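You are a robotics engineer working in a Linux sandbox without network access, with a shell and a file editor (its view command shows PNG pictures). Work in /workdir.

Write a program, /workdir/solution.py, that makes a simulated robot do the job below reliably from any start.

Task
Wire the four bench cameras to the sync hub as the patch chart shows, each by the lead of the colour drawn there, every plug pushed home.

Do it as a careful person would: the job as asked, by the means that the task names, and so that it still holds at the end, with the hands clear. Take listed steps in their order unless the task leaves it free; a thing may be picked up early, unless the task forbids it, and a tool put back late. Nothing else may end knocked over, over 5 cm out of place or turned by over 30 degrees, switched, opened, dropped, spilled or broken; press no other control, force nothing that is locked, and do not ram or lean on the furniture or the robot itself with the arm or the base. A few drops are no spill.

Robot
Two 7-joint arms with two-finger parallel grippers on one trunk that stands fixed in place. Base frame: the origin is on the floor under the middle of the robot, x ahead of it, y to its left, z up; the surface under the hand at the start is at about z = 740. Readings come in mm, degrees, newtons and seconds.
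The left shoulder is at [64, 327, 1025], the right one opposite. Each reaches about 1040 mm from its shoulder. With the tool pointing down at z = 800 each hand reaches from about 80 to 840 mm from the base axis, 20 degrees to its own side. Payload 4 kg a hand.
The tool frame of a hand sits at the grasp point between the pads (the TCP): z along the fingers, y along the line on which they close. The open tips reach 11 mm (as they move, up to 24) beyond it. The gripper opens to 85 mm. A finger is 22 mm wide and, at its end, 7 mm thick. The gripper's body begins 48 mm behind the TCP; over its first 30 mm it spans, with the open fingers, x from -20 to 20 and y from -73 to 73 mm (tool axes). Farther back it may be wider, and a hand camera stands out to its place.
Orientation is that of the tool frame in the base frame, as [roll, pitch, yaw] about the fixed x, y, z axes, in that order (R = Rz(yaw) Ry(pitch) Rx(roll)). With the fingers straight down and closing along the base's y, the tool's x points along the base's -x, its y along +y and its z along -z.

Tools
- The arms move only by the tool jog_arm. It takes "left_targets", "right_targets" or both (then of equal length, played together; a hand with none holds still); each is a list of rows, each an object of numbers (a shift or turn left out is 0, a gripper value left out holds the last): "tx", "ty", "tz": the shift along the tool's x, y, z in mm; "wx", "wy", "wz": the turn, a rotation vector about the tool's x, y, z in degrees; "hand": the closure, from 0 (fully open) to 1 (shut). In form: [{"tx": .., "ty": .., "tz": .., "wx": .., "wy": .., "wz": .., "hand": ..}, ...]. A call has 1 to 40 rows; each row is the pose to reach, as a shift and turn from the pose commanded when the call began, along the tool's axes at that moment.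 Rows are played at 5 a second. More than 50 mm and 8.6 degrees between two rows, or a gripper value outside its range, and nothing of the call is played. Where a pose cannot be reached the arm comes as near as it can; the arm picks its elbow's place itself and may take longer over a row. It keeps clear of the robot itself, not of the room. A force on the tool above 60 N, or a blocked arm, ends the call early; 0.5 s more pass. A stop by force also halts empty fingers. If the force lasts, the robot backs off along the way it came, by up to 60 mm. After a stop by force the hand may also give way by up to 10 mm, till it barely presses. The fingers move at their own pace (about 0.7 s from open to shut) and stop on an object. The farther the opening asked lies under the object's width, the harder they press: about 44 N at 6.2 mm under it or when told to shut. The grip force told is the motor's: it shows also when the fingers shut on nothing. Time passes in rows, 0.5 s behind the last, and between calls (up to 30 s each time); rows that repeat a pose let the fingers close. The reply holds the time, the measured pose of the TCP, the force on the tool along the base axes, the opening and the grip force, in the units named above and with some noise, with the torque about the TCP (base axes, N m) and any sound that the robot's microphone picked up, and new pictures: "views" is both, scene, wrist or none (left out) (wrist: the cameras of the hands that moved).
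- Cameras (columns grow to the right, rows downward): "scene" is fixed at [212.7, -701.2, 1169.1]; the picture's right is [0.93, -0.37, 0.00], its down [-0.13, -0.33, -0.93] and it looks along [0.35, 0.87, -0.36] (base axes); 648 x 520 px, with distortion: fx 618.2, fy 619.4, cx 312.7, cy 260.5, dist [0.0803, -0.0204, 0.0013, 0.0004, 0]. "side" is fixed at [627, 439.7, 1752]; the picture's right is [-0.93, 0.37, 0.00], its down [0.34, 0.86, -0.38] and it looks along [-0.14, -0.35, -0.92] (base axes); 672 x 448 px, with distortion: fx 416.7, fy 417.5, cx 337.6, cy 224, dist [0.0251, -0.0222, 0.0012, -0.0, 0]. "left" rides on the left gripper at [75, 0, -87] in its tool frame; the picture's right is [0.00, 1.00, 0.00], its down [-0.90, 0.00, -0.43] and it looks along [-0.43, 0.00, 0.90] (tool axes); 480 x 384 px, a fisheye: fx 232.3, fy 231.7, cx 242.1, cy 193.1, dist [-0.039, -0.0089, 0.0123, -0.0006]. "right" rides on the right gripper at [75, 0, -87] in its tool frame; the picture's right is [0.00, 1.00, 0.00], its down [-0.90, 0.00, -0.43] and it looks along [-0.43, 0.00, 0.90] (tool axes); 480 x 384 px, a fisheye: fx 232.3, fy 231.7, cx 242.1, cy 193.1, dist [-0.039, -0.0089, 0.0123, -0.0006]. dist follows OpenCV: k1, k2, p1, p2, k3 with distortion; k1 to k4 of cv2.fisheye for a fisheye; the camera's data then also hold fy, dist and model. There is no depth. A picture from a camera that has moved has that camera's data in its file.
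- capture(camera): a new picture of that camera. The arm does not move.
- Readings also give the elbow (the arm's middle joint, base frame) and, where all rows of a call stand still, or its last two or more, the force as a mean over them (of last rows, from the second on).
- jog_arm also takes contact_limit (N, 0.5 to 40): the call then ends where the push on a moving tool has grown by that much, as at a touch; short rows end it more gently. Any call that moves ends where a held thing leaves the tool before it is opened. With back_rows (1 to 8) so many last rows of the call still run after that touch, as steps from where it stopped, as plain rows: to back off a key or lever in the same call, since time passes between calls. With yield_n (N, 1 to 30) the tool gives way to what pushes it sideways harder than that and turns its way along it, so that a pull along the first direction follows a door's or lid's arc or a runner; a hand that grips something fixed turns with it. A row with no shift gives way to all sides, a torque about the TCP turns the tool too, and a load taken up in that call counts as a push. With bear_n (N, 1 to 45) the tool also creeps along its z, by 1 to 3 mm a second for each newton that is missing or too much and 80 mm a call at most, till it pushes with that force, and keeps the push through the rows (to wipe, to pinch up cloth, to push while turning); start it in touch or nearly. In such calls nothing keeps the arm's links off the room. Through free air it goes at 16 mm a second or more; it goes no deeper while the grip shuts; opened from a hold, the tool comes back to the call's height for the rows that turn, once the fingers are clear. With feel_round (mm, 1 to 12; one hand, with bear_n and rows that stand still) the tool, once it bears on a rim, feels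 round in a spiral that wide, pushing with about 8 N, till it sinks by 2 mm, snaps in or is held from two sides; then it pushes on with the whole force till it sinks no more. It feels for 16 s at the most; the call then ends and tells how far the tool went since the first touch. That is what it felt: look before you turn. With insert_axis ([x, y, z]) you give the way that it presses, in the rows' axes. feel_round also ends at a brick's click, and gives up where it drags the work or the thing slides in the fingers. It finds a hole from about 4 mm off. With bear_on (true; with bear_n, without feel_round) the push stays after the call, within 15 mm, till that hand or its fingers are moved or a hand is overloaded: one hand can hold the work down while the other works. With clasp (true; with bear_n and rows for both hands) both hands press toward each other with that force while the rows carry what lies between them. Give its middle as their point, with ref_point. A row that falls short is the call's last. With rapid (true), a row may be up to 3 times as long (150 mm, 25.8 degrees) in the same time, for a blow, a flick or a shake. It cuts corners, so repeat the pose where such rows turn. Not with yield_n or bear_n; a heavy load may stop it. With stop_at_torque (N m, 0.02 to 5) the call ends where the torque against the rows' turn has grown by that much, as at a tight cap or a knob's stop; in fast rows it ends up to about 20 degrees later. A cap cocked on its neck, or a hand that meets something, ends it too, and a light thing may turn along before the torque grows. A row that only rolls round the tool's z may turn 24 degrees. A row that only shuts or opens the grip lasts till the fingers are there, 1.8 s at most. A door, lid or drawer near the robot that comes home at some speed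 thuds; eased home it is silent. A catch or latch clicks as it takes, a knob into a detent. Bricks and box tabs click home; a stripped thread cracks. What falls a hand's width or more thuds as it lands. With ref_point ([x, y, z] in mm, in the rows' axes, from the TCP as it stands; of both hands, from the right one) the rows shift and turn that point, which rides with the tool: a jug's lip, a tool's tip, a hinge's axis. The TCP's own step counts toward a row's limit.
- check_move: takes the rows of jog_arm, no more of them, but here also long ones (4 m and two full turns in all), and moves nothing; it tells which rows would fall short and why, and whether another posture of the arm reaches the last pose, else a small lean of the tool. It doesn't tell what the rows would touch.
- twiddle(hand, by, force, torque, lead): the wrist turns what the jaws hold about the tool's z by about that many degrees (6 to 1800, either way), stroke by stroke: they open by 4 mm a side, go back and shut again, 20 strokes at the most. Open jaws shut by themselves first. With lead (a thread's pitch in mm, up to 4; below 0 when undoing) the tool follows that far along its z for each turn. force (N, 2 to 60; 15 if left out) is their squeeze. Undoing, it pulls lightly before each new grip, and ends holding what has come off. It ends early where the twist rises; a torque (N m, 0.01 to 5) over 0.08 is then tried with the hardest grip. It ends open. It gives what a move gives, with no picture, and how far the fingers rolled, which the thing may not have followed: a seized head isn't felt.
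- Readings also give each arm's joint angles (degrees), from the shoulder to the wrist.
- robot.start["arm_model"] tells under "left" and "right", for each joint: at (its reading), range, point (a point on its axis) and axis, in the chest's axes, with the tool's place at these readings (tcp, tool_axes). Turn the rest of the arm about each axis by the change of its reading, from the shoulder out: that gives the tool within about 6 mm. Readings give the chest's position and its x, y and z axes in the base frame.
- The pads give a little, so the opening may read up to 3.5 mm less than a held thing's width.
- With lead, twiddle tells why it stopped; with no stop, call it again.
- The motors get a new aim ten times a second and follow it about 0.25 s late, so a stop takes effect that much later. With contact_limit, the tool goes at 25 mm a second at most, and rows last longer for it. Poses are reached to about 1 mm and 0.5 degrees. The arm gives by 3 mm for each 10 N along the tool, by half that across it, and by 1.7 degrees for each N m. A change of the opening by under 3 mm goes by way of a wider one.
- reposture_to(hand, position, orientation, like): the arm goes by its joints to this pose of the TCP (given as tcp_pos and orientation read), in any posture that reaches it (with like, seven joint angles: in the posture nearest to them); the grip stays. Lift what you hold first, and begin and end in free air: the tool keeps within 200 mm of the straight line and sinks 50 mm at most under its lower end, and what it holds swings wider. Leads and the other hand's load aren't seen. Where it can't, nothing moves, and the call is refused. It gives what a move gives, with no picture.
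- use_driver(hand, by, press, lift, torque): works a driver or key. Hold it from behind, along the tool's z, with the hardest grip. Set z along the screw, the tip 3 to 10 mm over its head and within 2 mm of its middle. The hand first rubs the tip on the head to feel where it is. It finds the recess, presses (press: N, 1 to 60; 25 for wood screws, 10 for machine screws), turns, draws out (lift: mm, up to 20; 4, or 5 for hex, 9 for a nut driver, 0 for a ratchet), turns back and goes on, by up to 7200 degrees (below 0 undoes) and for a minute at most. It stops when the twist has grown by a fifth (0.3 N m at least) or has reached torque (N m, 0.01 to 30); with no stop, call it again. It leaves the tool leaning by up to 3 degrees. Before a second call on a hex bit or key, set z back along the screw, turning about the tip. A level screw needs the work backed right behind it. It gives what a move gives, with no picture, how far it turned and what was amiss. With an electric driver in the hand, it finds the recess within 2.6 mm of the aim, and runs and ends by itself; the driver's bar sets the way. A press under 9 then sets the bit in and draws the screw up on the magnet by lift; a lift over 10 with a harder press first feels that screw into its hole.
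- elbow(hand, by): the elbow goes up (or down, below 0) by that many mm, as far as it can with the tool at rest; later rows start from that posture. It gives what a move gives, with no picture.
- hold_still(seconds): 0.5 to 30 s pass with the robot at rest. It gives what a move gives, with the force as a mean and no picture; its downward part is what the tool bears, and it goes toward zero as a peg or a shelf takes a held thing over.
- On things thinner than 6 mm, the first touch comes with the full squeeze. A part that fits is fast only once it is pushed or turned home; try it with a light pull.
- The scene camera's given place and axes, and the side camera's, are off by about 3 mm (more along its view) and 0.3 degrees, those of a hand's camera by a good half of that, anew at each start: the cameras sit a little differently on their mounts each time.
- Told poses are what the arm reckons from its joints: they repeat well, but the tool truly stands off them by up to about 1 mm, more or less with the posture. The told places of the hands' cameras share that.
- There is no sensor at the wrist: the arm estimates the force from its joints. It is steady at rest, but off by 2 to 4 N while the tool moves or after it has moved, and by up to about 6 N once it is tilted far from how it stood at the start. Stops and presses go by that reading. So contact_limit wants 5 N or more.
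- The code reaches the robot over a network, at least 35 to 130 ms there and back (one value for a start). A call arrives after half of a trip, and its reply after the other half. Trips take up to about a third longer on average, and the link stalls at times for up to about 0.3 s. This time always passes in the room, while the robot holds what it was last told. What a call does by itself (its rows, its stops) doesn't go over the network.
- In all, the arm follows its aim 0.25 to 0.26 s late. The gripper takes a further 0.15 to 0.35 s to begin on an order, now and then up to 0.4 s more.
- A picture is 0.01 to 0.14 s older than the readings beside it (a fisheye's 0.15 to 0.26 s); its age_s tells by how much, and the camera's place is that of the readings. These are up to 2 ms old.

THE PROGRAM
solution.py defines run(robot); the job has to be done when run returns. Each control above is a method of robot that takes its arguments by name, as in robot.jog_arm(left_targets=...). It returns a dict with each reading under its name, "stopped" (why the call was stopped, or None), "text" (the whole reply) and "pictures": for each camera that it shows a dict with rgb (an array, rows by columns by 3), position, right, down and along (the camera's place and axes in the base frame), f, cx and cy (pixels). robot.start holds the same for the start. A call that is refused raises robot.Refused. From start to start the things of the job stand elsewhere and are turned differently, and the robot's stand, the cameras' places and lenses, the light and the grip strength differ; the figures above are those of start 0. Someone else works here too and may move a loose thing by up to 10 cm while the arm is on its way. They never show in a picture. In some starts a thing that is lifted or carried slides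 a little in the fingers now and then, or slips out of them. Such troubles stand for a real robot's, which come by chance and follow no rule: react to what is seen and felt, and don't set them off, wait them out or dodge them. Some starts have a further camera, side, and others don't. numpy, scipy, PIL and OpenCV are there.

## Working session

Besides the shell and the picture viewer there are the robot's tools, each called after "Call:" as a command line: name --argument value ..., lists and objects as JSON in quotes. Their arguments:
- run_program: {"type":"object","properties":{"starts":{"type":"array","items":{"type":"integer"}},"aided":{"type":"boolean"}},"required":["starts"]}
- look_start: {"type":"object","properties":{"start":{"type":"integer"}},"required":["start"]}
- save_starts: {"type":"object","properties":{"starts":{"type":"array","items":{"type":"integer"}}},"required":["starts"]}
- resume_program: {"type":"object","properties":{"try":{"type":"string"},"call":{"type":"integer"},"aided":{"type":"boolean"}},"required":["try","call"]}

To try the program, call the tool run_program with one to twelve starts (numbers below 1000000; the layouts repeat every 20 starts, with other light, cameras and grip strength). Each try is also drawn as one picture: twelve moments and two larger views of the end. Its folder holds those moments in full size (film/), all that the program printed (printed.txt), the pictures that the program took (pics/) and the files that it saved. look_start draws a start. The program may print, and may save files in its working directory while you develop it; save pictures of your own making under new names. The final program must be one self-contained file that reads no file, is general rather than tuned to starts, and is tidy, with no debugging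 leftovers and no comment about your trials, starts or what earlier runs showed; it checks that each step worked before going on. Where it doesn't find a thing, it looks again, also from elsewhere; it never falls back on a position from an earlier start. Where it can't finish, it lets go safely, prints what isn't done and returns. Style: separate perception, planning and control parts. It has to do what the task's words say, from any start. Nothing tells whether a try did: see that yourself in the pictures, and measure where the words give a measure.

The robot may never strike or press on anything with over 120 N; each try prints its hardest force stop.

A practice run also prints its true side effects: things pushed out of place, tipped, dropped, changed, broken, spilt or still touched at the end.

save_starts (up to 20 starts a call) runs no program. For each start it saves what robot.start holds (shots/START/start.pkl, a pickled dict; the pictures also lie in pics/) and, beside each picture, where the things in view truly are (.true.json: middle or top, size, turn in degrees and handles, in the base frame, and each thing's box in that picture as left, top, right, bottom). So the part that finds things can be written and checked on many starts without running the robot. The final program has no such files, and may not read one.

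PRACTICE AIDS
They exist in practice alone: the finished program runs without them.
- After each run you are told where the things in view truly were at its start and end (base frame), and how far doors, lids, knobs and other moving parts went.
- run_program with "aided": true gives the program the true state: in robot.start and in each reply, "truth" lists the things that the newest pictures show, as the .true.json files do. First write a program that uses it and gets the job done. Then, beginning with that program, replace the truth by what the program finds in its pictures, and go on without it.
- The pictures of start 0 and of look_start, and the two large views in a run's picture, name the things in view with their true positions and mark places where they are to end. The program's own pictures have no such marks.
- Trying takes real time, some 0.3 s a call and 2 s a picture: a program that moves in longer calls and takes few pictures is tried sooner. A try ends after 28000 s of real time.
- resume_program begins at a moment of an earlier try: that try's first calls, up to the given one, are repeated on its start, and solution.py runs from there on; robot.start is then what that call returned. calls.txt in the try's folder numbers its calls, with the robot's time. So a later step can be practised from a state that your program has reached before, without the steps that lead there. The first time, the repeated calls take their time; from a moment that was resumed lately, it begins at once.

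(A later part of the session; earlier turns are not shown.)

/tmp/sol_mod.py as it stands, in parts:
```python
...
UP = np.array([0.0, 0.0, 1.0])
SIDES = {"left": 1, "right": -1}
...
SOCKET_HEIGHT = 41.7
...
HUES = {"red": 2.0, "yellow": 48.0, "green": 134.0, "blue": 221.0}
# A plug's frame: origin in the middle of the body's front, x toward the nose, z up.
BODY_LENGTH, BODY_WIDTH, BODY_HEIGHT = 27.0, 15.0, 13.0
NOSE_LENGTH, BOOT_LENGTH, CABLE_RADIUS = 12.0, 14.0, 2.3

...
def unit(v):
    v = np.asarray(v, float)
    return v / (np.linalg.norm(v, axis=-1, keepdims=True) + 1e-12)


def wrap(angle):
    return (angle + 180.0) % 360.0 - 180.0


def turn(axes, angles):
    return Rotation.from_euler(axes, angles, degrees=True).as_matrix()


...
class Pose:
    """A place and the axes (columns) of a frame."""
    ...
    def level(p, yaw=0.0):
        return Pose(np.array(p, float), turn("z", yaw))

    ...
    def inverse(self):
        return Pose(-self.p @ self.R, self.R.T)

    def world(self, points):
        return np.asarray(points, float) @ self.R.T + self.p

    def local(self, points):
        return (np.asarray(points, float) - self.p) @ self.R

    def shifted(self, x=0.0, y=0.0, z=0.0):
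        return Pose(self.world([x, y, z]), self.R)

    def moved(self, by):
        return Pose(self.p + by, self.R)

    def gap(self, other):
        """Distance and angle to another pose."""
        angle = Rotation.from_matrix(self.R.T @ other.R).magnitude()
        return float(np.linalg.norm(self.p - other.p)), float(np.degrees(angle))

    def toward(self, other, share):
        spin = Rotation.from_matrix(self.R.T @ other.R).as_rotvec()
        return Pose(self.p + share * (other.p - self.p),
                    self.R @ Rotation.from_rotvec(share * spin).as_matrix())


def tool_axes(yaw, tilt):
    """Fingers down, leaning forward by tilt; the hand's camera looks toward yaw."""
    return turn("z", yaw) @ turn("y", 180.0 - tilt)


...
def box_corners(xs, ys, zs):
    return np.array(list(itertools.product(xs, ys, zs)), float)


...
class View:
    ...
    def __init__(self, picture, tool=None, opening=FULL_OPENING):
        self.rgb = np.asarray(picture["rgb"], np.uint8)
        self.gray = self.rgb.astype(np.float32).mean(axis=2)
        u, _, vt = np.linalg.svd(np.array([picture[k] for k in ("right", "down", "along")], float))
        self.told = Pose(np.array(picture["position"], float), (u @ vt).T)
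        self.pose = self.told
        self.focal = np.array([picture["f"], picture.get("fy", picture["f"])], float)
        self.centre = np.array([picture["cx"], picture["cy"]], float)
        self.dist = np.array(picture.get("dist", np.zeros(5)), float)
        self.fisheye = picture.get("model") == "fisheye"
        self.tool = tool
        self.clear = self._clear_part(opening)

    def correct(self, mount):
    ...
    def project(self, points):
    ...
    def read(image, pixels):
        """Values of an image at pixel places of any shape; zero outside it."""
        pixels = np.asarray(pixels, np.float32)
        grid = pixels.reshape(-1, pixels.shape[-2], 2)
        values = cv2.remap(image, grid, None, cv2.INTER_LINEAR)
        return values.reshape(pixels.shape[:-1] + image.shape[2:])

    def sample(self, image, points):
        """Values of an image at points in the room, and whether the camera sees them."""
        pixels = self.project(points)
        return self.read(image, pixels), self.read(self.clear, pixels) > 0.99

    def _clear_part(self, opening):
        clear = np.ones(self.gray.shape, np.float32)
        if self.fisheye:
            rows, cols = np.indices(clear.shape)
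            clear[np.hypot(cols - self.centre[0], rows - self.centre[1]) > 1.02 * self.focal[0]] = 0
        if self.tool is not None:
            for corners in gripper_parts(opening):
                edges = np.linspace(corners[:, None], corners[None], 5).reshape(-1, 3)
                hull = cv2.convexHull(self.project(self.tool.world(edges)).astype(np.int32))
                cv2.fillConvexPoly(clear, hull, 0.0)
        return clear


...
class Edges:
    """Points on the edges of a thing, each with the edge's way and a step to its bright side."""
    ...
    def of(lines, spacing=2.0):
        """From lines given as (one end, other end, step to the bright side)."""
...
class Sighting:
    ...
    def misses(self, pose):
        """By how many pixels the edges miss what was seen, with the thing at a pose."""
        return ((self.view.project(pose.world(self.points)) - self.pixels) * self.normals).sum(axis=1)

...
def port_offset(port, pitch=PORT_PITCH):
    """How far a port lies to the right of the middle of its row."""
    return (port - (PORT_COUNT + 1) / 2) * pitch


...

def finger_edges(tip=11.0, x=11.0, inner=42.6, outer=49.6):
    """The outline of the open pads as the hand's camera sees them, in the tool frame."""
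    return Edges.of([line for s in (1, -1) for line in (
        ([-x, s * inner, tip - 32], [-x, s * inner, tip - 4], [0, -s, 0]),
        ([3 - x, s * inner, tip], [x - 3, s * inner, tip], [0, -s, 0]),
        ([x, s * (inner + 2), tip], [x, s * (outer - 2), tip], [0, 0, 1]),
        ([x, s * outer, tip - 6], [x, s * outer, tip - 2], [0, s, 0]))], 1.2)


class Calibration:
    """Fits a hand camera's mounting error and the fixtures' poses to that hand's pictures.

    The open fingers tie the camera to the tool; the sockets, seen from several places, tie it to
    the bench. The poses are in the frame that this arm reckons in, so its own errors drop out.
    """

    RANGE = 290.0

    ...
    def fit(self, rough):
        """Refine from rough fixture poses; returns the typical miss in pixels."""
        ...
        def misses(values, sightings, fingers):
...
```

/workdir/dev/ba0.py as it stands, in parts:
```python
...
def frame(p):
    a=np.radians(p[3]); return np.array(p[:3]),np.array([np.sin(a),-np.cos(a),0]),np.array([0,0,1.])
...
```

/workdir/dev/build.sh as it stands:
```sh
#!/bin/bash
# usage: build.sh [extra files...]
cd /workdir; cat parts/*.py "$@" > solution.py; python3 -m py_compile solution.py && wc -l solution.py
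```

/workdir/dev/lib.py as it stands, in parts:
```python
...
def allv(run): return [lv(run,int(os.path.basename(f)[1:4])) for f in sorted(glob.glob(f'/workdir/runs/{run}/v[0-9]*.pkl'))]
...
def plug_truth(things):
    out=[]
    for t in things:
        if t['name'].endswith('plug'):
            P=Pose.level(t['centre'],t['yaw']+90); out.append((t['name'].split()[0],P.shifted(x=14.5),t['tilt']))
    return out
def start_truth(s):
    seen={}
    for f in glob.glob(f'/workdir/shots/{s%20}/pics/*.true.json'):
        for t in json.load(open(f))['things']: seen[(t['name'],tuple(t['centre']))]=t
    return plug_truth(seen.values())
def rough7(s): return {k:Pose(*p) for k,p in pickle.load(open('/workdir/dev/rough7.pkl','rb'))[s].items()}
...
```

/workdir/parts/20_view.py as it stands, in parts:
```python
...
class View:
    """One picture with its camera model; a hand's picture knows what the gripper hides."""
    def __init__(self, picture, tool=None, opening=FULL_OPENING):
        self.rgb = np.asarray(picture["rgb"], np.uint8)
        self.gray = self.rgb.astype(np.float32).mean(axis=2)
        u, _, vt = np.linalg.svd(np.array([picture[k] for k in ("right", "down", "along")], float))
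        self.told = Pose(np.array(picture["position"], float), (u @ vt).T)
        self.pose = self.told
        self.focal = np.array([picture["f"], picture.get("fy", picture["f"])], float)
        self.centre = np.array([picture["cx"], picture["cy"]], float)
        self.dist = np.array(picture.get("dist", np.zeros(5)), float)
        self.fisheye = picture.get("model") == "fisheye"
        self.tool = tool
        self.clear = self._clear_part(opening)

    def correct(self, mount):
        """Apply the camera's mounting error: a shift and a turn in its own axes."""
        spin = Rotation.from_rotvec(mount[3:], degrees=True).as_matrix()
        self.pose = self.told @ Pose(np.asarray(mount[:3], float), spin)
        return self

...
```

View /workdir/view/a.png

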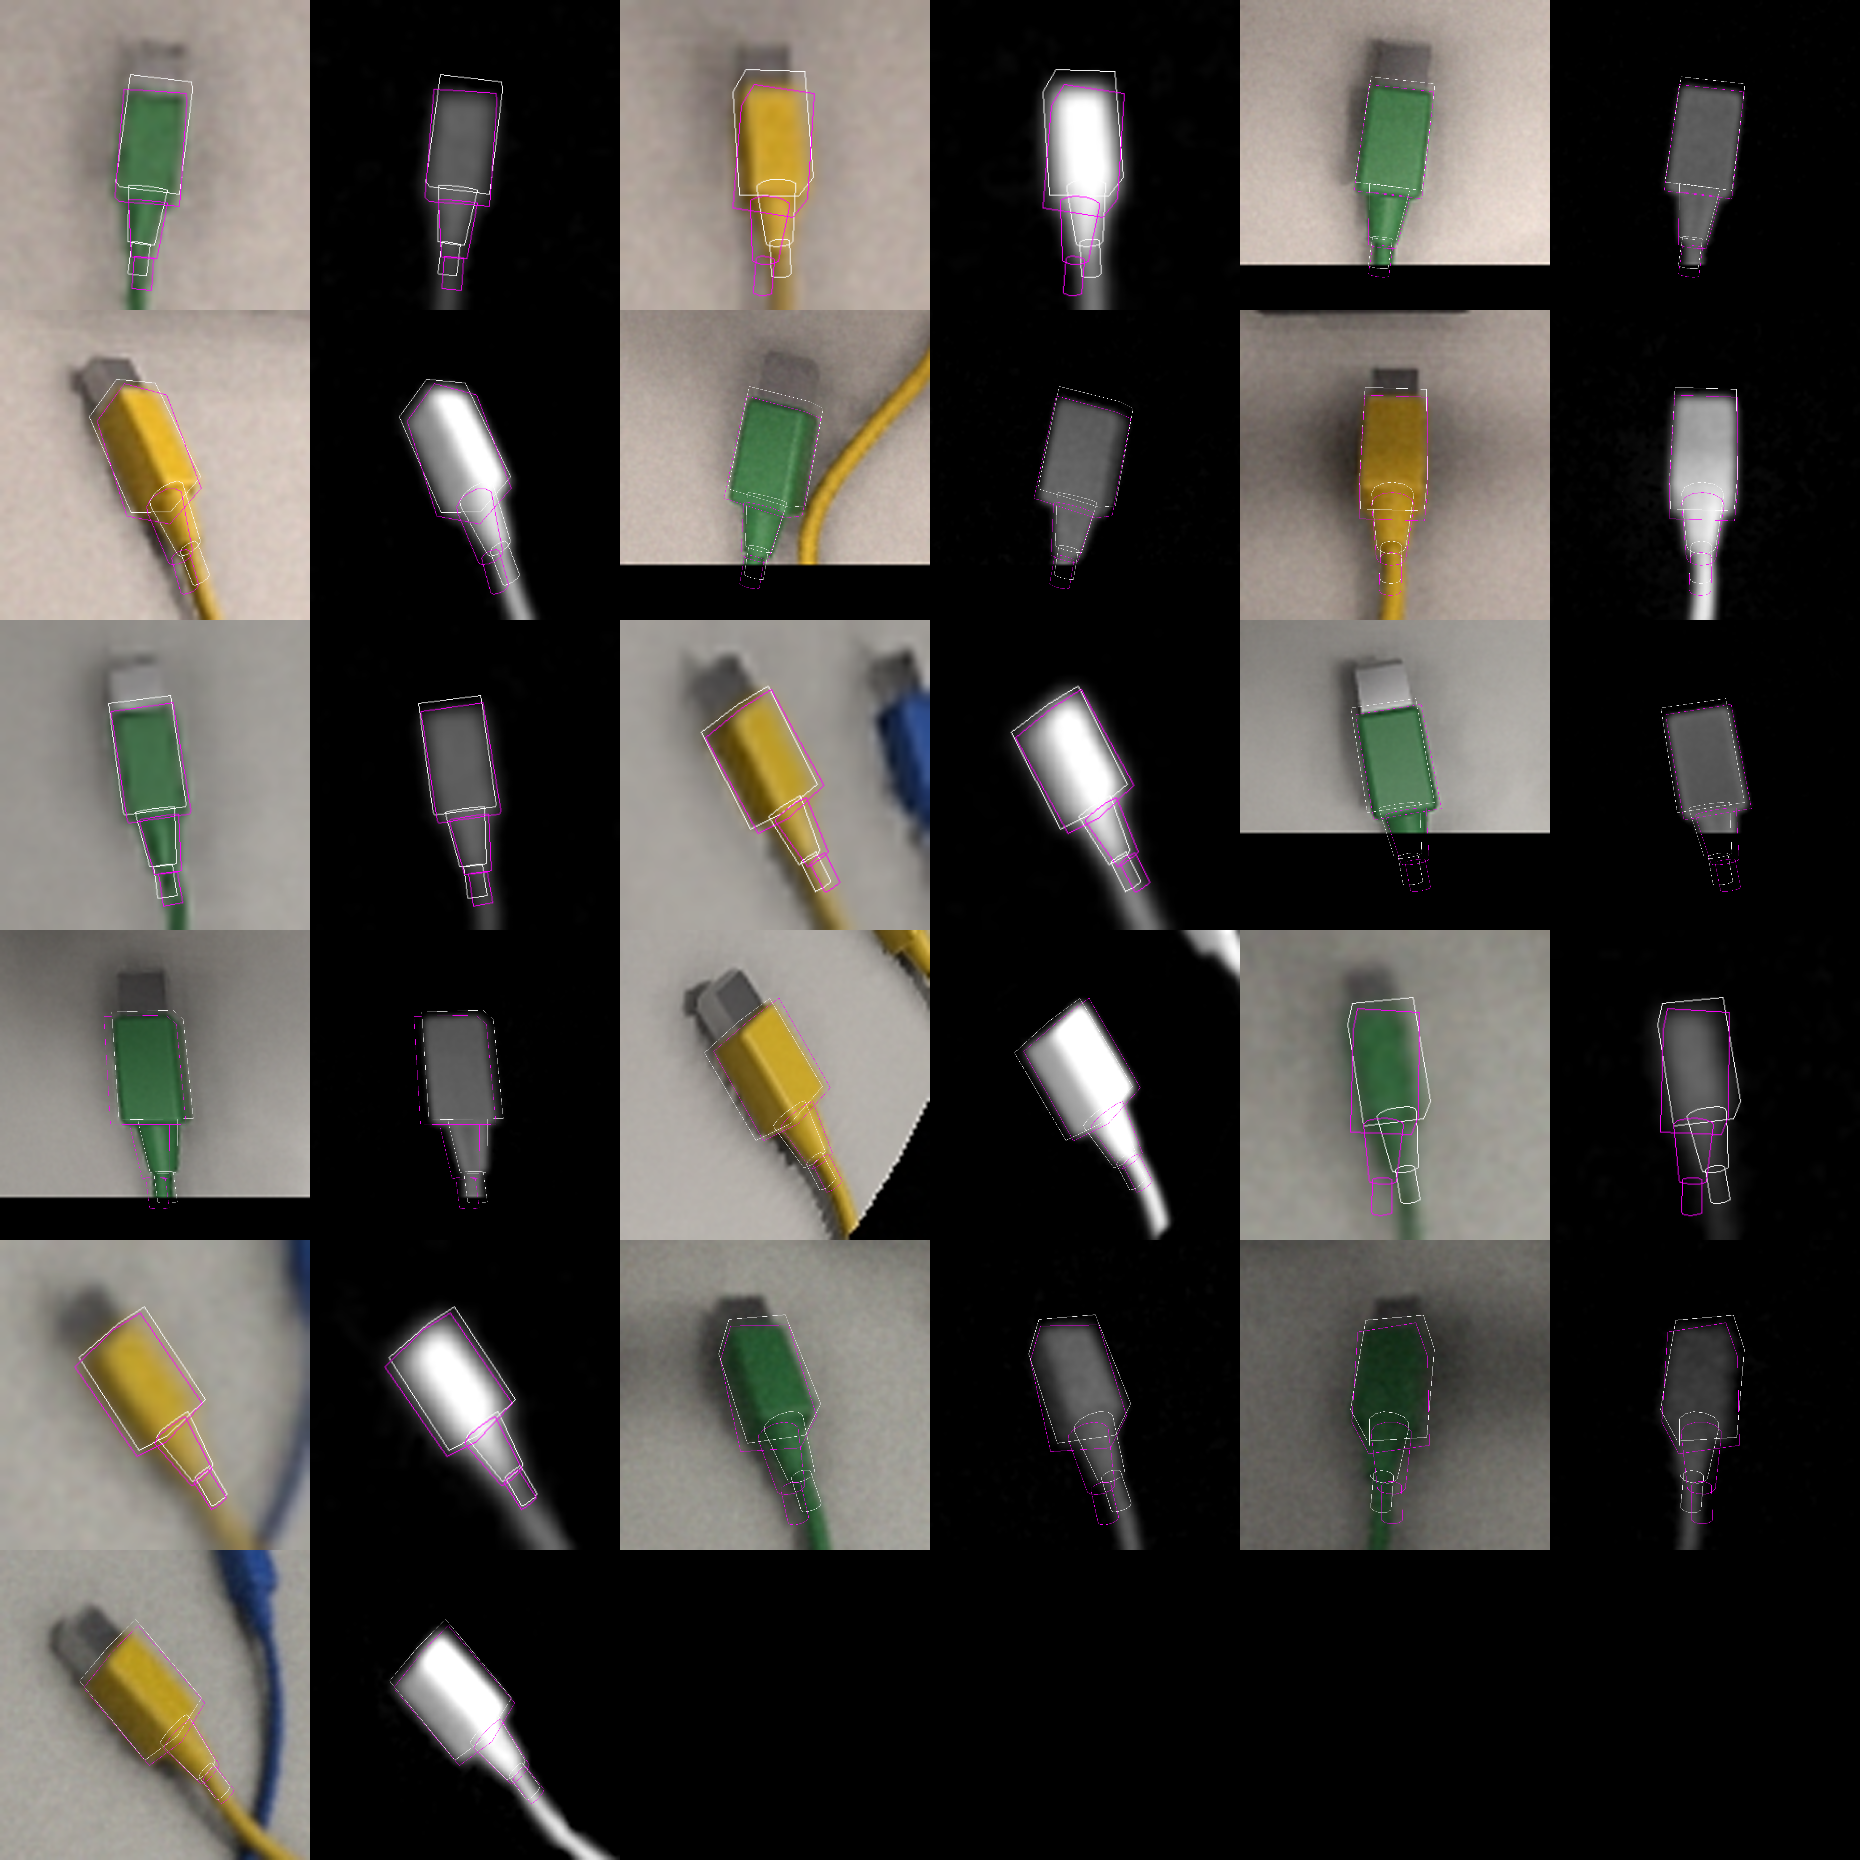

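View /workdir/view/b.png

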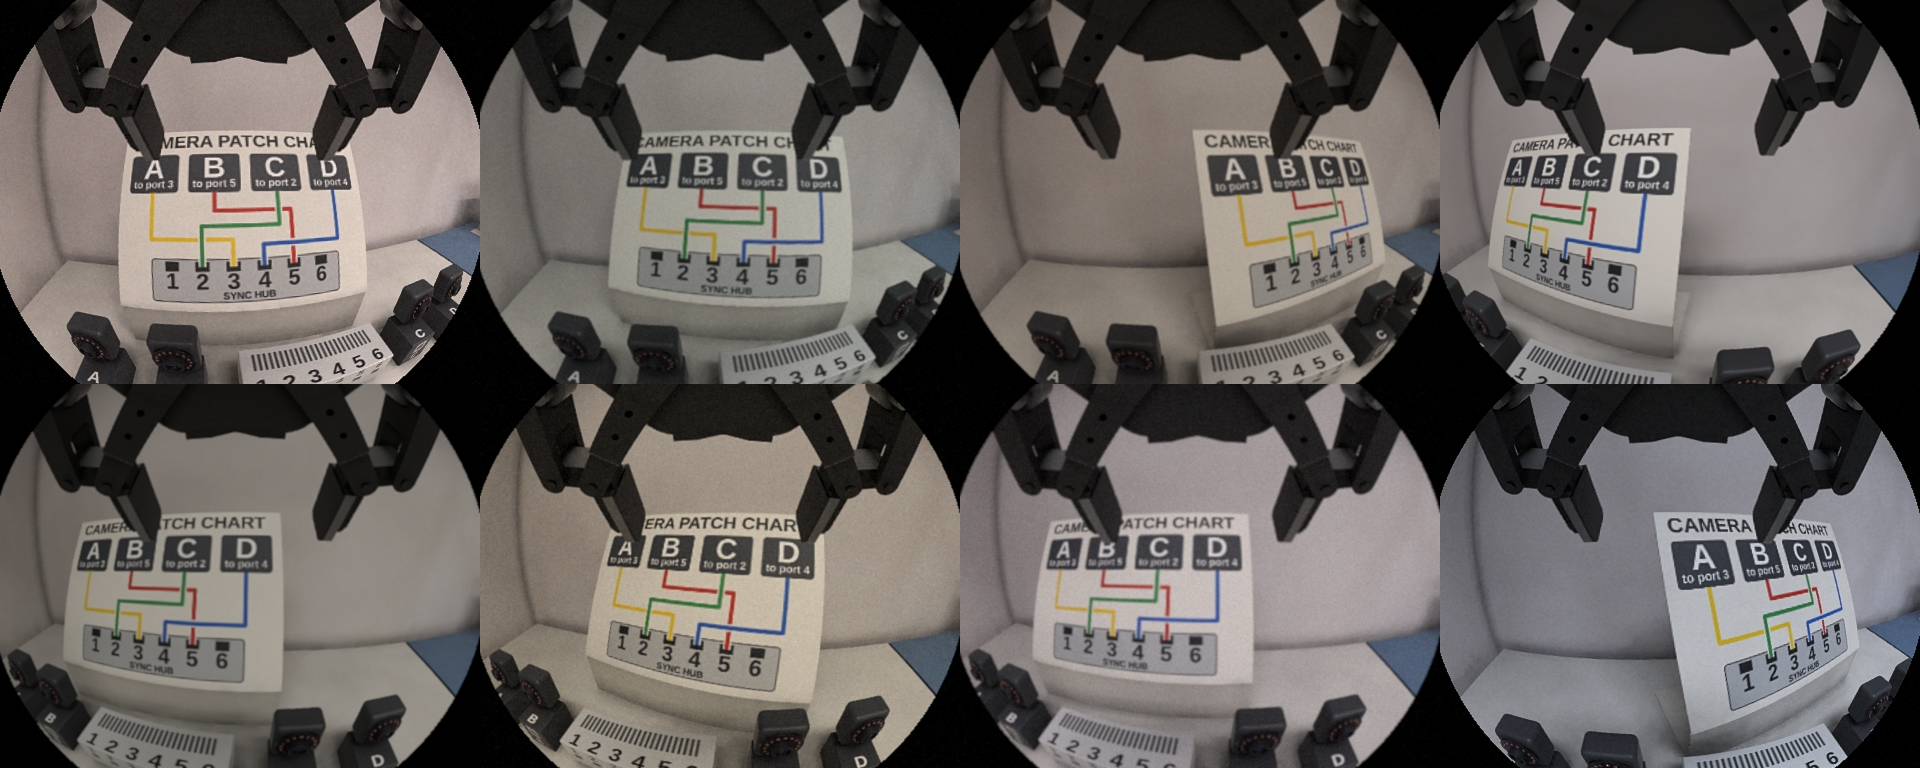

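```bash
cd /workdir; cat > parts/50_leads.py <<'EOF'


# ======================================================================================
# Perception: the leads
# ======================================================================================


def plug_pieces(length=BODY_LENGTH, width=BODY_WIDTH, height=BODY_HEIGHT, boot=BOOT_LENGTH, r0=4.8, r1=3.0, bevel=1.0):
    """Convex pieces of a plug's coloured part: body, boot and the start of the cable."""
    angles = np.radians(np.arange(0, 360, 30))
    ring = np.stack([0 * angles, np.cos(angles), np.sin(angles)], axis=1)

    def cone(x0, r0, x1, r1):
        return np.vstack([ring * r0 + [x0, 0, 0], ring * r1 + [x1, 0, 0]])

    half = np.array([length, width, height]) / 2
    body = np.vstack([box_corners(*[(-h, h) for h in half - bevel * (1 - axis)]) for axis in np.eye(3)])
    end = -length - boot
    return [body - [half[0], 0, 0], cone(-length, r0, end, r1), cone(end, CABLE_RADIUS, end - 8, CABLE_RADIUS)]


PLUG_PIECES = plug_pieces()


def plug_distance(view, pose, pixels, pieces=None):
    """How many pixels lie between each pixel and a plug's outline; below zero inside it."""
    distances = []
    for piece in pieces or PLUG_PIECES:
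        corners = view.project(pose.world(piece))
        hull = corners[cv2.convexHull(corners.astype(np.float32), returnPoints=False)[:, 0]]
        normals = unit(np.roll(hull, -1, axis=0) - hull)[:, ::-1] * [1, -1]
        distances.append((pixels @ normals.T - (hull * normals).sum(axis=1)).max(axis=-1))
    return np.min(distances, axis=0)


def plug_window(view, pose, rim):
    """The pixels of a box that holds a plug with a rim of so many mm, and that rim in pixels."""
    corners = view.project(pose.world(np.vstack(PLUG_PIECES)))
    rim = max(2.0, rim * view.focal[0] / np.linalg.norm(pose.p - view.pose.p))
    low, high = np.floor(corners.min(axis=0) - rim), np.ceil(corners.max(axis=0) + rim)
    return np.stack(np.meshgrid(np.arange(low[0], high[0] + 1), np.arange(low[1], high[1] + 1)), axis=-1), rim


def match_plug(view, mask, pose, slack=0):
    """How well a colour mask fills a plug's outline and leaves its rim free, at best within so
    many pixels; returns that and the shift in pixels."""
    pixels, rim = plug_window(view, pose, 5.0)
    distance = plug_distance(view, pose, pixels)
    inside, around = distance < 0, (distance > 0.5) & (distance < rim + 0.5)
    weights = (inside / max(inside.sum(), 1) - around / around.sum()).astype(np.float32)
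    size = np.array(weights.shape[::-1]) + 2 * slack
    window = cv2.warpAffine(mask, np.c_[np.eye(2), slack - pixels[0, 0]], tuple(size))
    _, score, _, place = cv2.minMaxLoc(cv2.matchTemplate(window, weights, cv2.TM_CCORR))
    return score, np.array(place, float) - slack


def fit_plug(view, colour, pose_of, values, stiffness=0.02):
    """Adjust the values that give a plug's pose till its outline fits the picture.

    Returns the values and how well the two then overlap, from 0 to 1.
    """
    mask, first = view.mask(colour), np.array(values, float)
    open_to_view = view.inside * (sum(view.mask(other) for other in HUES if other != colour) < 0.15)
    fitted = np.r_[first, 0.0]
    for _ in range(2):
        pose = pose_of(fitted[:-1])
        pixels, rim = plug_window(view, pose, 4.0)
        near = plug_distance(view, pose, pixels, PLUG_PIECES[:2]) < rim
        pixels = pixels[near & (view.read(open_to_view, pixels) > 0.5)]
        if len(pixels) < 0.5 * near.sum():
            return first, 0.0
        seen = view.read(mask, pixels)

        def cover(v):
            return 0.5 - 0.5 * np.tanh((plug_distance(view, pose_of(v[:-1]), pixels) - v[-1]) / 0.9)

        fitted = least_squares(lambda v: np.r_[cover(v) - seen, (v[:-1] - first) * stiffness, v[-1]],
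                               fitted, loss="soft_l1", f_scale=0.3, ftol=1e-4).x
    drawn = cover(fitted)
    return fitted[:-1], float(np.minimum(drawn, seen).sum() / np.maximum(drawn, seen).sum())


class BenchMap:
    """A grid over the part of the table in front of the fixtures."""

    STEP = 2.0

    def __init__(self, hub):
        self.frame = Pose.level([*hub.p[:2], hub.p[2] - SOCKET_HEIGHT], hub.yaw)
        self.xs = np.arange(-400, -1, self.STEP)
        self.ys = np.arange(-590, 591, self.STEP)

    def points(self, height):
        x, y = np.meshgrid(self.xs, self.ys, indexing="ij")
        return self.frame.world(np.stack([x, y, 0 * x + height], axis=-1))


def find_plugs(view, colour, bench, seated=()):
    """The plugs of one colour that lie on the table, as (score, pose), best first."""
    mask = view.mask(colour) * view.clear
    for pose in seated:
        pixels = view.project(pose.world(np.vstack(PLUG_PIECES)))
        cv2.fillConvexPoly(mask, cv2.convexHull(pixels.astype(np.int32)), 0.0)
    points = bench.points(BODY_HEIGHT / 2)
    thickness = ndimage.distance_transform_edt(view.read(mask, view.project(points)) > 0.5) * bench.STEP
    thickness *= np.linalg.norm(points - view.pose.p, axis=-1) < 560
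    found = []
    for _ in range(6):
        cell = np.unravel_index(thickness.argmax(), thickness.shape)
        if thickness[cell] < 5.0:
            break
        middle = points[cell]
        thickness[np.linalg.norm(points - middle, axis=-1) < 20] = 0
        slack = int(12 * view.focal[0] / np.linalg.norm(middle - view.pose.p)) + 1
        poses = [Pose.level(middle, yaw).shifted(x=BODY_LENGTH / 2) for yaw in range(-180, 180, 12)]
        (score, shift), pose = max(((match_plug(view, mask, pose, slack), pose) for pose in poses),
                                   key=lambda trial: trial[0][0])
        if score < 0.5:
            continue
        per_mm = view.project(middle + np.eye(3)[:2]) - view.project(middle)
        guess = [*(pose.p[:2] + np.linalg.solve(per_mm.T, shift)), pose.yaw]
        (x, y, yaw), overlap = fit_plug(view, colour, lambda v: Pose.level([*v[:2], middle[2]], v[2]), guess)
        if overlap > 0.7:
            found.append((overlap, Pose.level([x, y, middle[2]], yaw)))
    return distinct_plugs(found)


def distinct_plugs(found):
    """Of finds, as (score, pose), the best of each group that lies on one spot."""
    kept = []
    for score, pose in sorted(found, key=lambda f: -f[0]):
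        middle = pose.shifted(x=-BODY_LENGTH / 2)
        if all(middle.gap(other.shifted(x=-BODY_LENGTH / 2))[0] > 14 for _, other in kept):
            kept.append((score, pose))
    return kept
EOF
python3 - <<'EOF'
s=open('/workdir/parts/20_view.py').read()
s=s.replace('''        self.clear = self._clear_part(opening)
''','''        rows, cols = np.indices(self.gray.shape)
        radius = np.hypot(cols - self.centre[0], rows - self.centre[1]) / self.focal[0]
        self.inside = ((radius < 1.02) | (not self.fisheye)).astype(np.float32)
        self.clear = self._clear_part(opening)
''')
s=s.replace('''        clear = np.ones(self.gray.shape, np.float32)
        if self.fisheye:
            rows, cols = np.indices(clear.shape)
            clear[np.hypot(cols - self.centre[0], rows - self.centre[1]) > 1.02 * self.focal[0]] = 0
''','''        clear = self.inside.copy()
''')
open('/workdir/parts/20_view.py','w').write(s)
s=open('/workdir/parts/10_geometry.py').read()
s=s.replace("27.0, 15.0, 13.0","25.0, 15.0, 13.0").replace("12.0, 14.0, 2.3","14.0, 14.0, 2.3")
open('/workdir/parts/10_geometry.py','w').write(s)
EOF
sed -i 's/shifted(x=14.5)/shifted(x=12.5)/' dev/lib.py
cd dev; cat > t9.py <<'EOF'
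# joint fit of finger geometry
from lib import *
import sol_mod
data=[]
for s in [10, 11, 12, 13, 14, 15, 16, 17, 18, 19, 7, 4]:
    V=allv(f'007_start{s}'); rough=rough7(s)
    for side in SIDES:
        C=Calibration(); C.views=[v for v in V if v.side==side]; C.fit(rough)
        data.append((s,side,C))
M=np.array([C.mount for *_,C in data]);print('mount mean',M.mean(0),'sd',M.std(0))
def grid(p): return np.array([(p[0]-10+25)%50-25,(p[1]-30+25)%50-25])
H=np.array([grid(C.fixtures['hub'].p) for *_,C in data]);print('hub',H.mean(0),H.std(0),np.mean([C.fixtures['hub'].p[2] for *_,C in data]))
# residual per finger point
R={}
for s,side,C in data:
    sg,fi,x=C.dbg
    for f in fi:
        for p,m in zip(f.points,f.misses(f.view.tool)+x[7]): R.setdefault(tuple((p*[1,np.sign(p[1]),1]).round(1).tolist()),[]).append(m)
for k,v in R.items(): print(k,len(v),np.mean(v).round(2),np.std(v).round(2))
EOF
python3 t9.py
```

```text
mount mean [ 0.1  -0.93  0.58 -0.15  0.2  -0.03] sd [1.29 0.87 2.06 0.23 0.24 0.19]
hub [-0.9  -0.08] [0.68 0.76] 782.252880460017
(-11.0, 42.6, -21.0) 384 0.12 0.4
(-11.0, 42.6, -19.7) 384 0.12 0.38
(-11.0, 42.6, -18.5) 384 0.12 0.38
(-11.0, 42.6, -17.2) 384 0.11 0.38
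(-11.0, 42.6, -15.9) 384 0.1 0.38
(-11.0, 42.6, -14.6) 384 0.09 0.37
(-11.0, 42.6, -13.4) 384 0.08 0.36
(-11.0, 42.6, -12.1) 384 0.09 0.36
(-11.0, 42.6, -10.8) 384 0.1 0.36
(-11.0, 42.6, -9.5) 384 0.09 0.35
(-11.0, 42.6, -8.3) 384 0.09 0.35
(-11.0, 42.6, -7.0) 384 0.08 0.35
(-11.0, 42.6, -5.7) 384 0.06 0.34
(-11.0, 42.6, -4.5) 384 0.05 0.34
(-11.0, 42.6, -3.2) 384 0.04 0.34
(-11.0, 42.6, -1.9) 384 0.06 0.34
(-11.0, 42.6, -0.6) 384 0.05 0.34
(-11.0, 42.6, 0.6) 384 0.02 0.34
(-11.0, 42.6, 1.9) 384 0.01 0.34
(-11.0, 42.6, 3.2) 384 0.02 0.33
(-11.0, 42.6, 4.5) 384 0.03 0.33
(-11.0, 42.6, 5.7) 384 0.03 0.33
(-11.0, 42.6, 7.0) 384 0.09 0.33
(-8.0, 42.6, 11.0) 384 0.1 0.34
(-6.7, 42.6, 11.0) 384 -0.17 0.32
(-5.3, 42.6, 11.0) 384 -0.27 0.31
(-4.0, 42.6, 11.0) 384 -0.27 0.31
(-2.7, 42.6, 11.0) 384 -0.24 0.32
(-1.3, 42.6, 11.0) 384 -0.29 0.36
(0.0, 42.6, 11.0) 384 -0.32 0.43
(1.3, 42.6, 11.0) 384 -0.26 0.32
(2.7, 42.6, 11.0) 384 -0.24 0.33
(4.0, 42.6, 11.0) 384 -0.25 0.32
(5.3, 42.6, 11.0) 384 -0.27 0.33
(6.7, 42.6, 11.0) 384 -0.24 0.33
(8.0, 42.6, 11.0) 384 -0.02 0.35
(11.0, 44.6, 11.0) 372 2.67 0.45
(11.0, 47.6, 11.0) 361 2.4 0.61
(11.0, 49.6, 5.0) 384 -0.56 0.41
(11.0, 49.6, 7.0) 378 -0.49 0.5
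(11.0, 49.6, 9.0) 168 0.36 1.05
```

```bash
cd /workdir; python3 - <<'EOF'
s=open('/workdir/parts/40_calib.py').read()
a=s.index('def finger_edges'); b=s.index('class Calibration')
s=s[:a]+'''FG=dict(tip=11.0,far=-11.0,near=9.2,end=10.0,inner=42.6,outer=49.9)
def finger_edges():
    """The outline of the open pads as the hand's camera sees them, in the tool frame."""
    tip, far, near, end, inner, outer = (FG[k] for k in "tip far near end inner outer".split())
    return Edges.of([line for s in (1, -1) for line in (
        ([far, s * inner, tip - 32], [far, s * inner, tip - 5], [0, -s, 0]),
        ([far + 5, s * inner, tip], [near - 3, s * inner, tip], [0, -s, 0]),
        ([near, s * (inner + 2), end], [near, s * (outer - 2), end], [0, 0, 1]),
        ([11, s * outer, tip - 7], [11, s * outer, tip - 4], [0, s, 0]))], 0.8)


'''+s[b:]
open('/workdir/parts/40_calib.py','w').write(s)
EOF
cd dev; cat > t9.py <<'EOF'
from lib import *
import sol_mod
for a in sys.argv[1:]:
    k,v=a.split('=');sol_mod.FG[k]=float(v)
data=[];E=[]
for s in [10, 11, 12, 13, 14, 15, 16, 17, 18, 19, 7, 4]:
    V=allv(f'007_start{s}'); rough=rough7(s);T=start_truth(s)
    for side in SIDES:
        C=Calibration(); C.views=[v for v in V if v.side==side]; C.fit(rough)
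        data.append((s,side,C))
        z=C.fixtures['hub'].p[2]-41.7+6.5
        for v in C.views:
            for c,P,tl in T:
                d=np.linalg.norm(P.p-v.pose.p)
                if d<450 and tl==90 and v.sample(v.gray,P.world(PLUG_PIECES[2]))[1].all() and v.sample(v.gray,P.world(PLUG_PIECES[0]))[1].all() and (v.pose.p[0]<C.fixtures['hub'].p[0]-135):
                    x,o=fit_plug(v,c,lambda q:Pose.level([*q[:2],z],q[2]),[P.p[0]+1,P.p[1]-1,P.yaw+3])
                    E.append([d,*P.local([*x[:2],z])[:2],wrap(x[2]-P.yaw),o,list(HUES).index(c)])
M=np.array([C.mount for *_,C in data]);print('mount mean',M.mean(0),'sd',M.std(0))
def grid(p): return np.array([(p[0]-10+25)%50-25,(p[1]-30+25)%50-25])
H=np.array([grid(C.fixtures['hub'].p) for *_,C in data]);Z=[C.fixtures['hub'].p[2] for *_,C in data];print('hub',H.mean(0),H.std(0),np.mean(Z),np.std(Z),'bloom',np.mean([C.dbg[2][7:10] for *_,C in data],0))
R={}
for s,side,C in data:
    sg,fi,x=C.dbg
    for f in fi:
        for p,m in zip(f.points,f.misses(f.view.tool)+x[7]): R.setdefault('far' if p[0]<-10 else 'outer' if p[0]==11 else 'end' if abs(p[1])>44 else 'tip',[]).append(m)
for k,v in R.items(): print(k,len(v),np.median(v).round(2),np.std(v).round(2))
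E=np.array(E)
for lo,hi in ((0,200),(200,280),(280,450)):
    e=E[(E[:,0]>lo)&(E[:,0]<hi)];print(lo,len(e),'mean',e[:,1:5].mean(0),'sd',e[:,1:5].std(0),'max',np.abs(e[:,1:4]).max(0),e[:,4].min())
for c in range(4):
    e=E[(E[:,5]==c)&(E[:,0]<280)];print(list(HUES)[c],len(e),'mean',e[:,1:5].mean(0),'sd',e[:,1:5].std(0))
EOF
python3 t9.py
```

```text
mount mean [ 0.1  -0.63  0.27 -0.2   0.2  -0.03] sd [1.3  0.88 2.07 0.23 0.24 0.18]
hub [-0.72 -0.09] [0.66 0.75] 782.7792653566821 0.3913694998414847 bloom [-0.61  0.14 -0.03]
far 13056 -0.04 0.35
tip 5760 0.11 0.34
end 1517 -0.32 0.5
outer 1513 0.24 0.42
0 143 mean [-0.21  0.11  0.1   0.91] sd [0.68 0.79 1.04 0.01] max [1.86 2.44 2.88] 0.8664818270558191
200 234 mean [-0.28  0.22  0.06  0.89] sd [0.84 0.97 1.69 0.01] max [2.95 3.87 4.34] 0.854422832870484
280 317 mean [ 0.09  0.25 -0.03  0.85] sd [1.45 1.36 2.01 0.02] max [6.61 5.06 7.65] 0.7906592190557418
red 79 mean [-0.11  0.32 -0.35  0.89] sd [0.83 0.99 1.42 0.02]
yellow 126 mean [-0.28  0.22  0.42  0.9 ] sd [0.73 0.75 1.41 0.01]
green 61 mean [-0.23  0.15  0.61  0.9 ] sd [0.55 0.94 1.16 0.01]
blue 111 mean [-0.33  0.04 -0.3   0.89] sd [0.89 0.97 1.57 0.02]
```

```bash
cd /workdir; sed -i 's/FG=dict(tip=11.0,far=-11.0,near=9.2,end=10.0,inner=42.6,outer=49.9)/FG=dict(tip=11.0,far=-11.0,near=9.3,end=10.1,inner=42.6,outer=49.8)/' parts/40_calib.py
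sed -i 's/self.centre = np.array(\[picture\["cx"\], picture\["cy"\]\], float)/self.centre = np.array([picture["cx"], picture["cy"]], float) - 0.5/' parts/20_view.py
cd dev; python3 t9.py; cd ..
cat > parts/70_arm.py <<'EOF'


# ======================================================================================
# Control: one arm
# ======================================================================================


def closure(opening):
    return float(np.interp(opening, [0, 15, 26, 43, 60, 85], [1, 0.82, 0.7, 0.5, 0.3, 0]))


class Arm:
    """Moves one hand by poses in the base frame and takes its pictures."""

    def __init__(self, robot, side):
        self.robot, self.side, self.sign = robot, side, SIDES[side]
        self.reply = robot.start
        self.calibration = Calibration()

    def _reading(self, name):
        return self.reply[f"{self.side}_{name}"]

    @property
    def pose(self):
        return Pose(np.array(self._reading("tcp_pos"), float), turn("xyz", self._reading("orientation")))

    @property
    def force(self):
        return np.array(self._reading("contact_force"), float)

    @property
    def joints(self):
        return np.array(self._reading("joint angles"), float)

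    @property
    def elbow(self):
        return np.array(self._reading("elbow"), float)

    @property
    def opening(self):
        return float(self._reading("width"))

    def _rows(self, path, step, spin):
        rows, start, back = [], self.pose, self.pose.inverse()
        for goal in path:
            distance, angle = start.gap(goal)
            count = int(max(1, np.ceil(distance / step), np.ceil(angle / spin)))
            for k in range(1, count + 1):
                row = back @ start.toward(goal, k / count)
                values = [*row.p, *Rotation.from_matrix(row.R).as_rotvec(degrees=True)]
                rows.append(dict(zip(("tx", "ty", "tz", "wx", "wy", "wz"), map(float, values))))
            start = goal
        return rows

    def _play(self, rows, **options):
        self.reply = self.robot.jog_arm(**{f"{self.side}_targets": rows}, **options)
        return not self.reply["stopped"]

    def move(self, *path, step=40.0, spin=8.0, opening=None, rest=0, **options):
        """Go through the poses; returns whether the call ran to its end."""
        rows = self._rows(path, step, spin)
        rows += [dict(rows[-1]) for _ in range(rest)]
        if opening is not None:
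            for row in rows:
                row["hand"] = closure(opening)
        return self._play(rows, **options)

    def settle(self, goal, tolerance=0.25):
        """Take out what the motors left of the way to a pose."""
        for _ in range(3):
            distance, angle = self.pose.gap(goal)
            if distance + 0.5 * angle < tolerance:
                break
            self.move(goal, rest=1)

    def grip(self, opening):
        self._play([{"hand": closure(opening)}] * 3)

    def look(self):
        picture = self.robot.capture(camera=self.side)["pictures"][self.side]
        return View(picture, self.pose, self.opening).correct(self.calibration.mount)
EOF
cat > dev/dbg_save.py <<'EOF'


import pickle as _pk
_n=[0]
LOG=open('log.txt','w',buffering=1)
np.set_printoptions(precision=1,suppress=True,linewidth=200)
def log(*a): print(*a,file=LOG)
def _look2(self):
    r=self.robot.capture(camera=self.side); pic=r["pictures"][self.side]
    v=View(pic,self.pose,self.opening).correct(self.calibration.mount)
    _n[0]+=1; v.n=_n[0]
    _pk.dump(dict(pic={k:x for k,x in pic.items()},tool=(self.pose.p,self.pose.R),opening=self.opening,mount=self.calibration.mount,side=self.side,truth=r.get('truth'),t=self.reply['t']),open(f'v{_n[0]:03d}.pkl','wb'))
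    log('   look',_n[0],self.side)
    return v
Arm.look=_look2
_play=Arm._play
def _play2(self,rows,**o):
    ok=_play(self,rows,**o)
    extra=[l for l in self.reply['text'].split('\n') if l.strip() and not l.startswith(('t:','left_','right_','chest','right joints','left joints'))]
    P=self.pose
    log('  ',self.side[0],self.reply['t'],len(rows),P.p,round(P.yaw,1),'F',self.force,'w',self.opening,'E',self.elbow.round().astype(int).tolist(),'j',self.joints.round().astype(int).tolist(),' '.join(o),*extra)
    return ok
Arm._play=_play2
EOF
cd dev; cat > emb.py <<'EOF'
from lib import *
s=int(sys.argv[1]);V=allv(f'007_start{s}'); rough=rough7(s)
print('CAL={}')
for side in SIDES:
    C=Calibration(); C.views=[v for v in V if v.side==side]; C.fit(rough)
    print(f'CAL["{side}"]=(np.array({C.mount.round(3).tolist()}),{{'+','.join(f'"{k}":Pose.level({p.p.round(2).tolist()},{p.yaw:.2f})' for k,p in C.fixtures.items())+'})')
EOF
(echo; python3 emb.py 10) > x_cal.py; cat x_cal.py
cat > x_common.py <<'EOF'
def grip_pose(tilt,gap=3.0,clear=1.5):
    t=np.radians(tilt)
    return Pose(np.array([-(gap+24.3*np.sin(t)+11*np.cos(t)),0,24.3*np.cos(t)+11*np.sin(t)+clear-6.5]),tool_axes(0,tilt))
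def setup(robot):
    arms={s:Arm(robot,s) for s in SIDES}
    for s,A in arms.items(): A.calibration.mount,A.calibration.fixtures=CAL[s]
    return arms
def pick(A,colour,p,yaw,tilt=15):
    B=BenchMap(A.calibration.fixtures['hub']); G=grip_pose(tilt)
    P=Pose.level([*p,B.frame.p[2]+6.5],yaw)
    H=(P@G).moved(60*UP)
    A.move(A.pose,opening=26) if A.pose.p[2]>830 else A.move(A.pose.moved(50*UP))
    A.move(H.moved(10*UP),H,opening=26,rest=2); v=A.look()
    v.clear=v.inside
    F=find_plugs(v,colour,B); P=min((f[1] for f in F),key=lambda q:q.gap(P)[0]); log('plug',P.p,P.yaw,[f[0] for f in F])
    T=P@G
    A.move(T.moved(20*UP)); A.move(T,step=10,contact_limit=8); A.settle(T,0.5); A.grip(0); v=A.look()
    def pose_of(q): return Pose.level([*A.pose.world([0,0,0])[:2],P.p[2]],A.pose.yaw).shifted(x=q[0],y=q[1])
    q,o=fit_plug(v,colour,pose_of,[-G.p[0],0]); log('inhand',q,o,-G.p[0])
    held=A.pose.inverse()@pose_of([q[0],0])
    A.move(A.pose.moved(45*UP),step=15)
    return held
def port(A,n): return A.calibration.fixtures['hub'].shifted(y=-port_offset(n))
EOF
cat > x_tol.py <<'EOF'
def run(robot):
    arms=setup(robot);A=arms['right']
    held=pick(A,'blue',[538,11],-31)
    S=port(A,4); home=S@held.inverse()
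    f=S.R[:,0]
    A.move(home.moved(-45*f+10*UP),home.moved(-25*f),step=25,rest=1)
    for dy,dz in [(0,0),(0.8,0),(-0.8,0),(0,0.8),(0,-0.8),(1.6,0),(-1.6,0),(0,1.6),(0,-1.6),(2.5,2.5),(-3,-2)]:
        off=dy*S.R[:,1]+dz*UP
        pre=home.moved(-18*f+off); A.move(pre); A.settle(pre); log('TRY',dy,dz,S.local((A.pose@held).p))
        A.move(home.moved(-5*f+off),step=3,contact_limit=8,rest=2); q=S.local((A.pose@held).p); log('  first',q)
        A._play([{}]*3,bear_n=20,feel_round=4,insert_axis=list(map(float,f@A.pose.R))); log('  felt',S.local((A.pose@held).p))
        A._play([{}]*3); log('  rest',S.local((A.pose@held).p))
        A.move(A.pose.moved(-35*f),step=6,rest=2); A.look()
EOF
./build.sh dev/dbg_save.py dev/x_cal.py dev/x_common.py dev/x_tol.py
```

```text
mount mean [ 0.08 -0.67  0.38 -0.06  0.08 -0.03] sd [1.3  0.88 2.07 0.23 0.24 0.18]
hub [-0.69 -0.09] [0.66 0.75] 782.6307297463455 0.3896152800467287 bloom [-0.56  0.14 -0.03]
far 13056 -0.02 0.35
tip 5760 0.05 0.34
end 1517 -0.15 0.5
outer 1523 0.15 0.42
0 144 mean [-0.18  0.12  0.07  0.91] sd [0.68 0.79 1.02 0.01] max [1.84 2.4  2.81] 0.8668157356084066
200 233 mean [-0.19  0.28  0.02  0.89] sd [0.83 0.99 1.67 0.01] max [3.06 4.13 4.19] 0.8547158647702702
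280 318 mean [ 0.14  0.34 -0.07  0.85] sd [1.45 1.4  1.98 0.02] max [6.7  5.13 7.76] 0.7909614745978384
red 79 mean [-0.07  0.33 -0.37  0.89] sd [0.83 0.98 1.4  0.02]
yellow 126 mean [-0.19  0.27  0.38  0.9 ] sd [0.72 0.78 1.38 0.01]
green 61 mean [-0.16  0.21  0.56  0.9 ] sd [0.55 0.96 1.14 0.01]
blue 111 mean [-0.28  0.08 -0.33  0.89] sd [0.89 0.99 1.55 0.02]

CAL={}
CAL["left"]=(np.array([0.159, 0.648, -1.777, 0.181, 0.132, -0.091]),{"hub":Pose.level([659.05, 29.45, 782.42],0.07),"B":Pose.level([659.06, 219.84, 782.42],-0.04),"A":Pose.level([659.35, 339.69, 782.42],0.08)})
CAL["right"]=(np.array([-0.808, 0.692, -1.17, -0.385, 0.707, -0.527]),{"hub":Pose.level([659.82, 30.23, 783.09],0.24),"D":Pose.level([659.84, -279.46, 783.09],0.16),"C":Pose.level([659.25, -159.52, 783.09],0.32)})
829 solution.py
```

Call:
resume_program --try "007_start10" --call 32

```text
start 10: the program ran to its end; ended at 213 s after 110 calls; force stops 0; side effects: cw blue lead a is still touched; picture: runs/008_start10/film.png
truly, at the start (base frame, mm): yellow patch lead middle [480.0, 181.0, 743.0]; yellow plug middle [605.0, 213.0, 746.0], turned -93.0 degrees; yellow plug middle [601.0, 133.0, 746.0], turned -94.0 degrees; red patch lead middle [439.0, -289.0, 743.0]; red plug middle [559.0, -240.0, 746.0], turned -86.0 degrees; red plug middle [565.0, -320.0, 746.0], turned -86.0 degrees; green patch lead middle [377.0, 322.0, 741.0]; green plug middle [504.0, 347.0, 746.0], turned -97.0 degrees; green plug middle [495.0, 268.0, 746.0], turned -97.0 degrees; blue patch lead middle [404.0, 45.0, 743.0]; blue plug middle [527.0, 17.0, 746.0], turned -121.0 degrees; blue plug middle [495.0, -51.0, 746.0], turned -120.0 degrees
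truly, at the end (base frame, mm): yellow patch lead middle [480.0, 181.0, 743.0]; yellow plug middle [605.0, 213.0, 746.0], turned -93.0 degrees; yellow plug middle [601.0, 133.0, 746.0], turned -94.0 degrees; red patch lead middle [439.0, -289.0, 743.0]; red plug middle [559.0, -240.0, 746.0], turned -86.0 degrees; red plug middle [565.0, -320.0, 746.0], turned -86.0 degrees; green patch lead middle [377.0, 322.0, 741.0]; green plug middle [504.0, 347.0, 746.0], turned -97.0 degrees; green plug middle [495.0, 268.0, 746.0], turned -97.0 degrees; blue patch lead middle [458.0, 29.0, 752.0]; blue plug middle [612.0, 12.0, 782.0], turned -89.0 degrees; blue plug middle [510.0, -78.0, 746.0], turned -129.0 degrees; patch chart middle [900.0, 111.0, 918.0], turned -92.0 degrees
```

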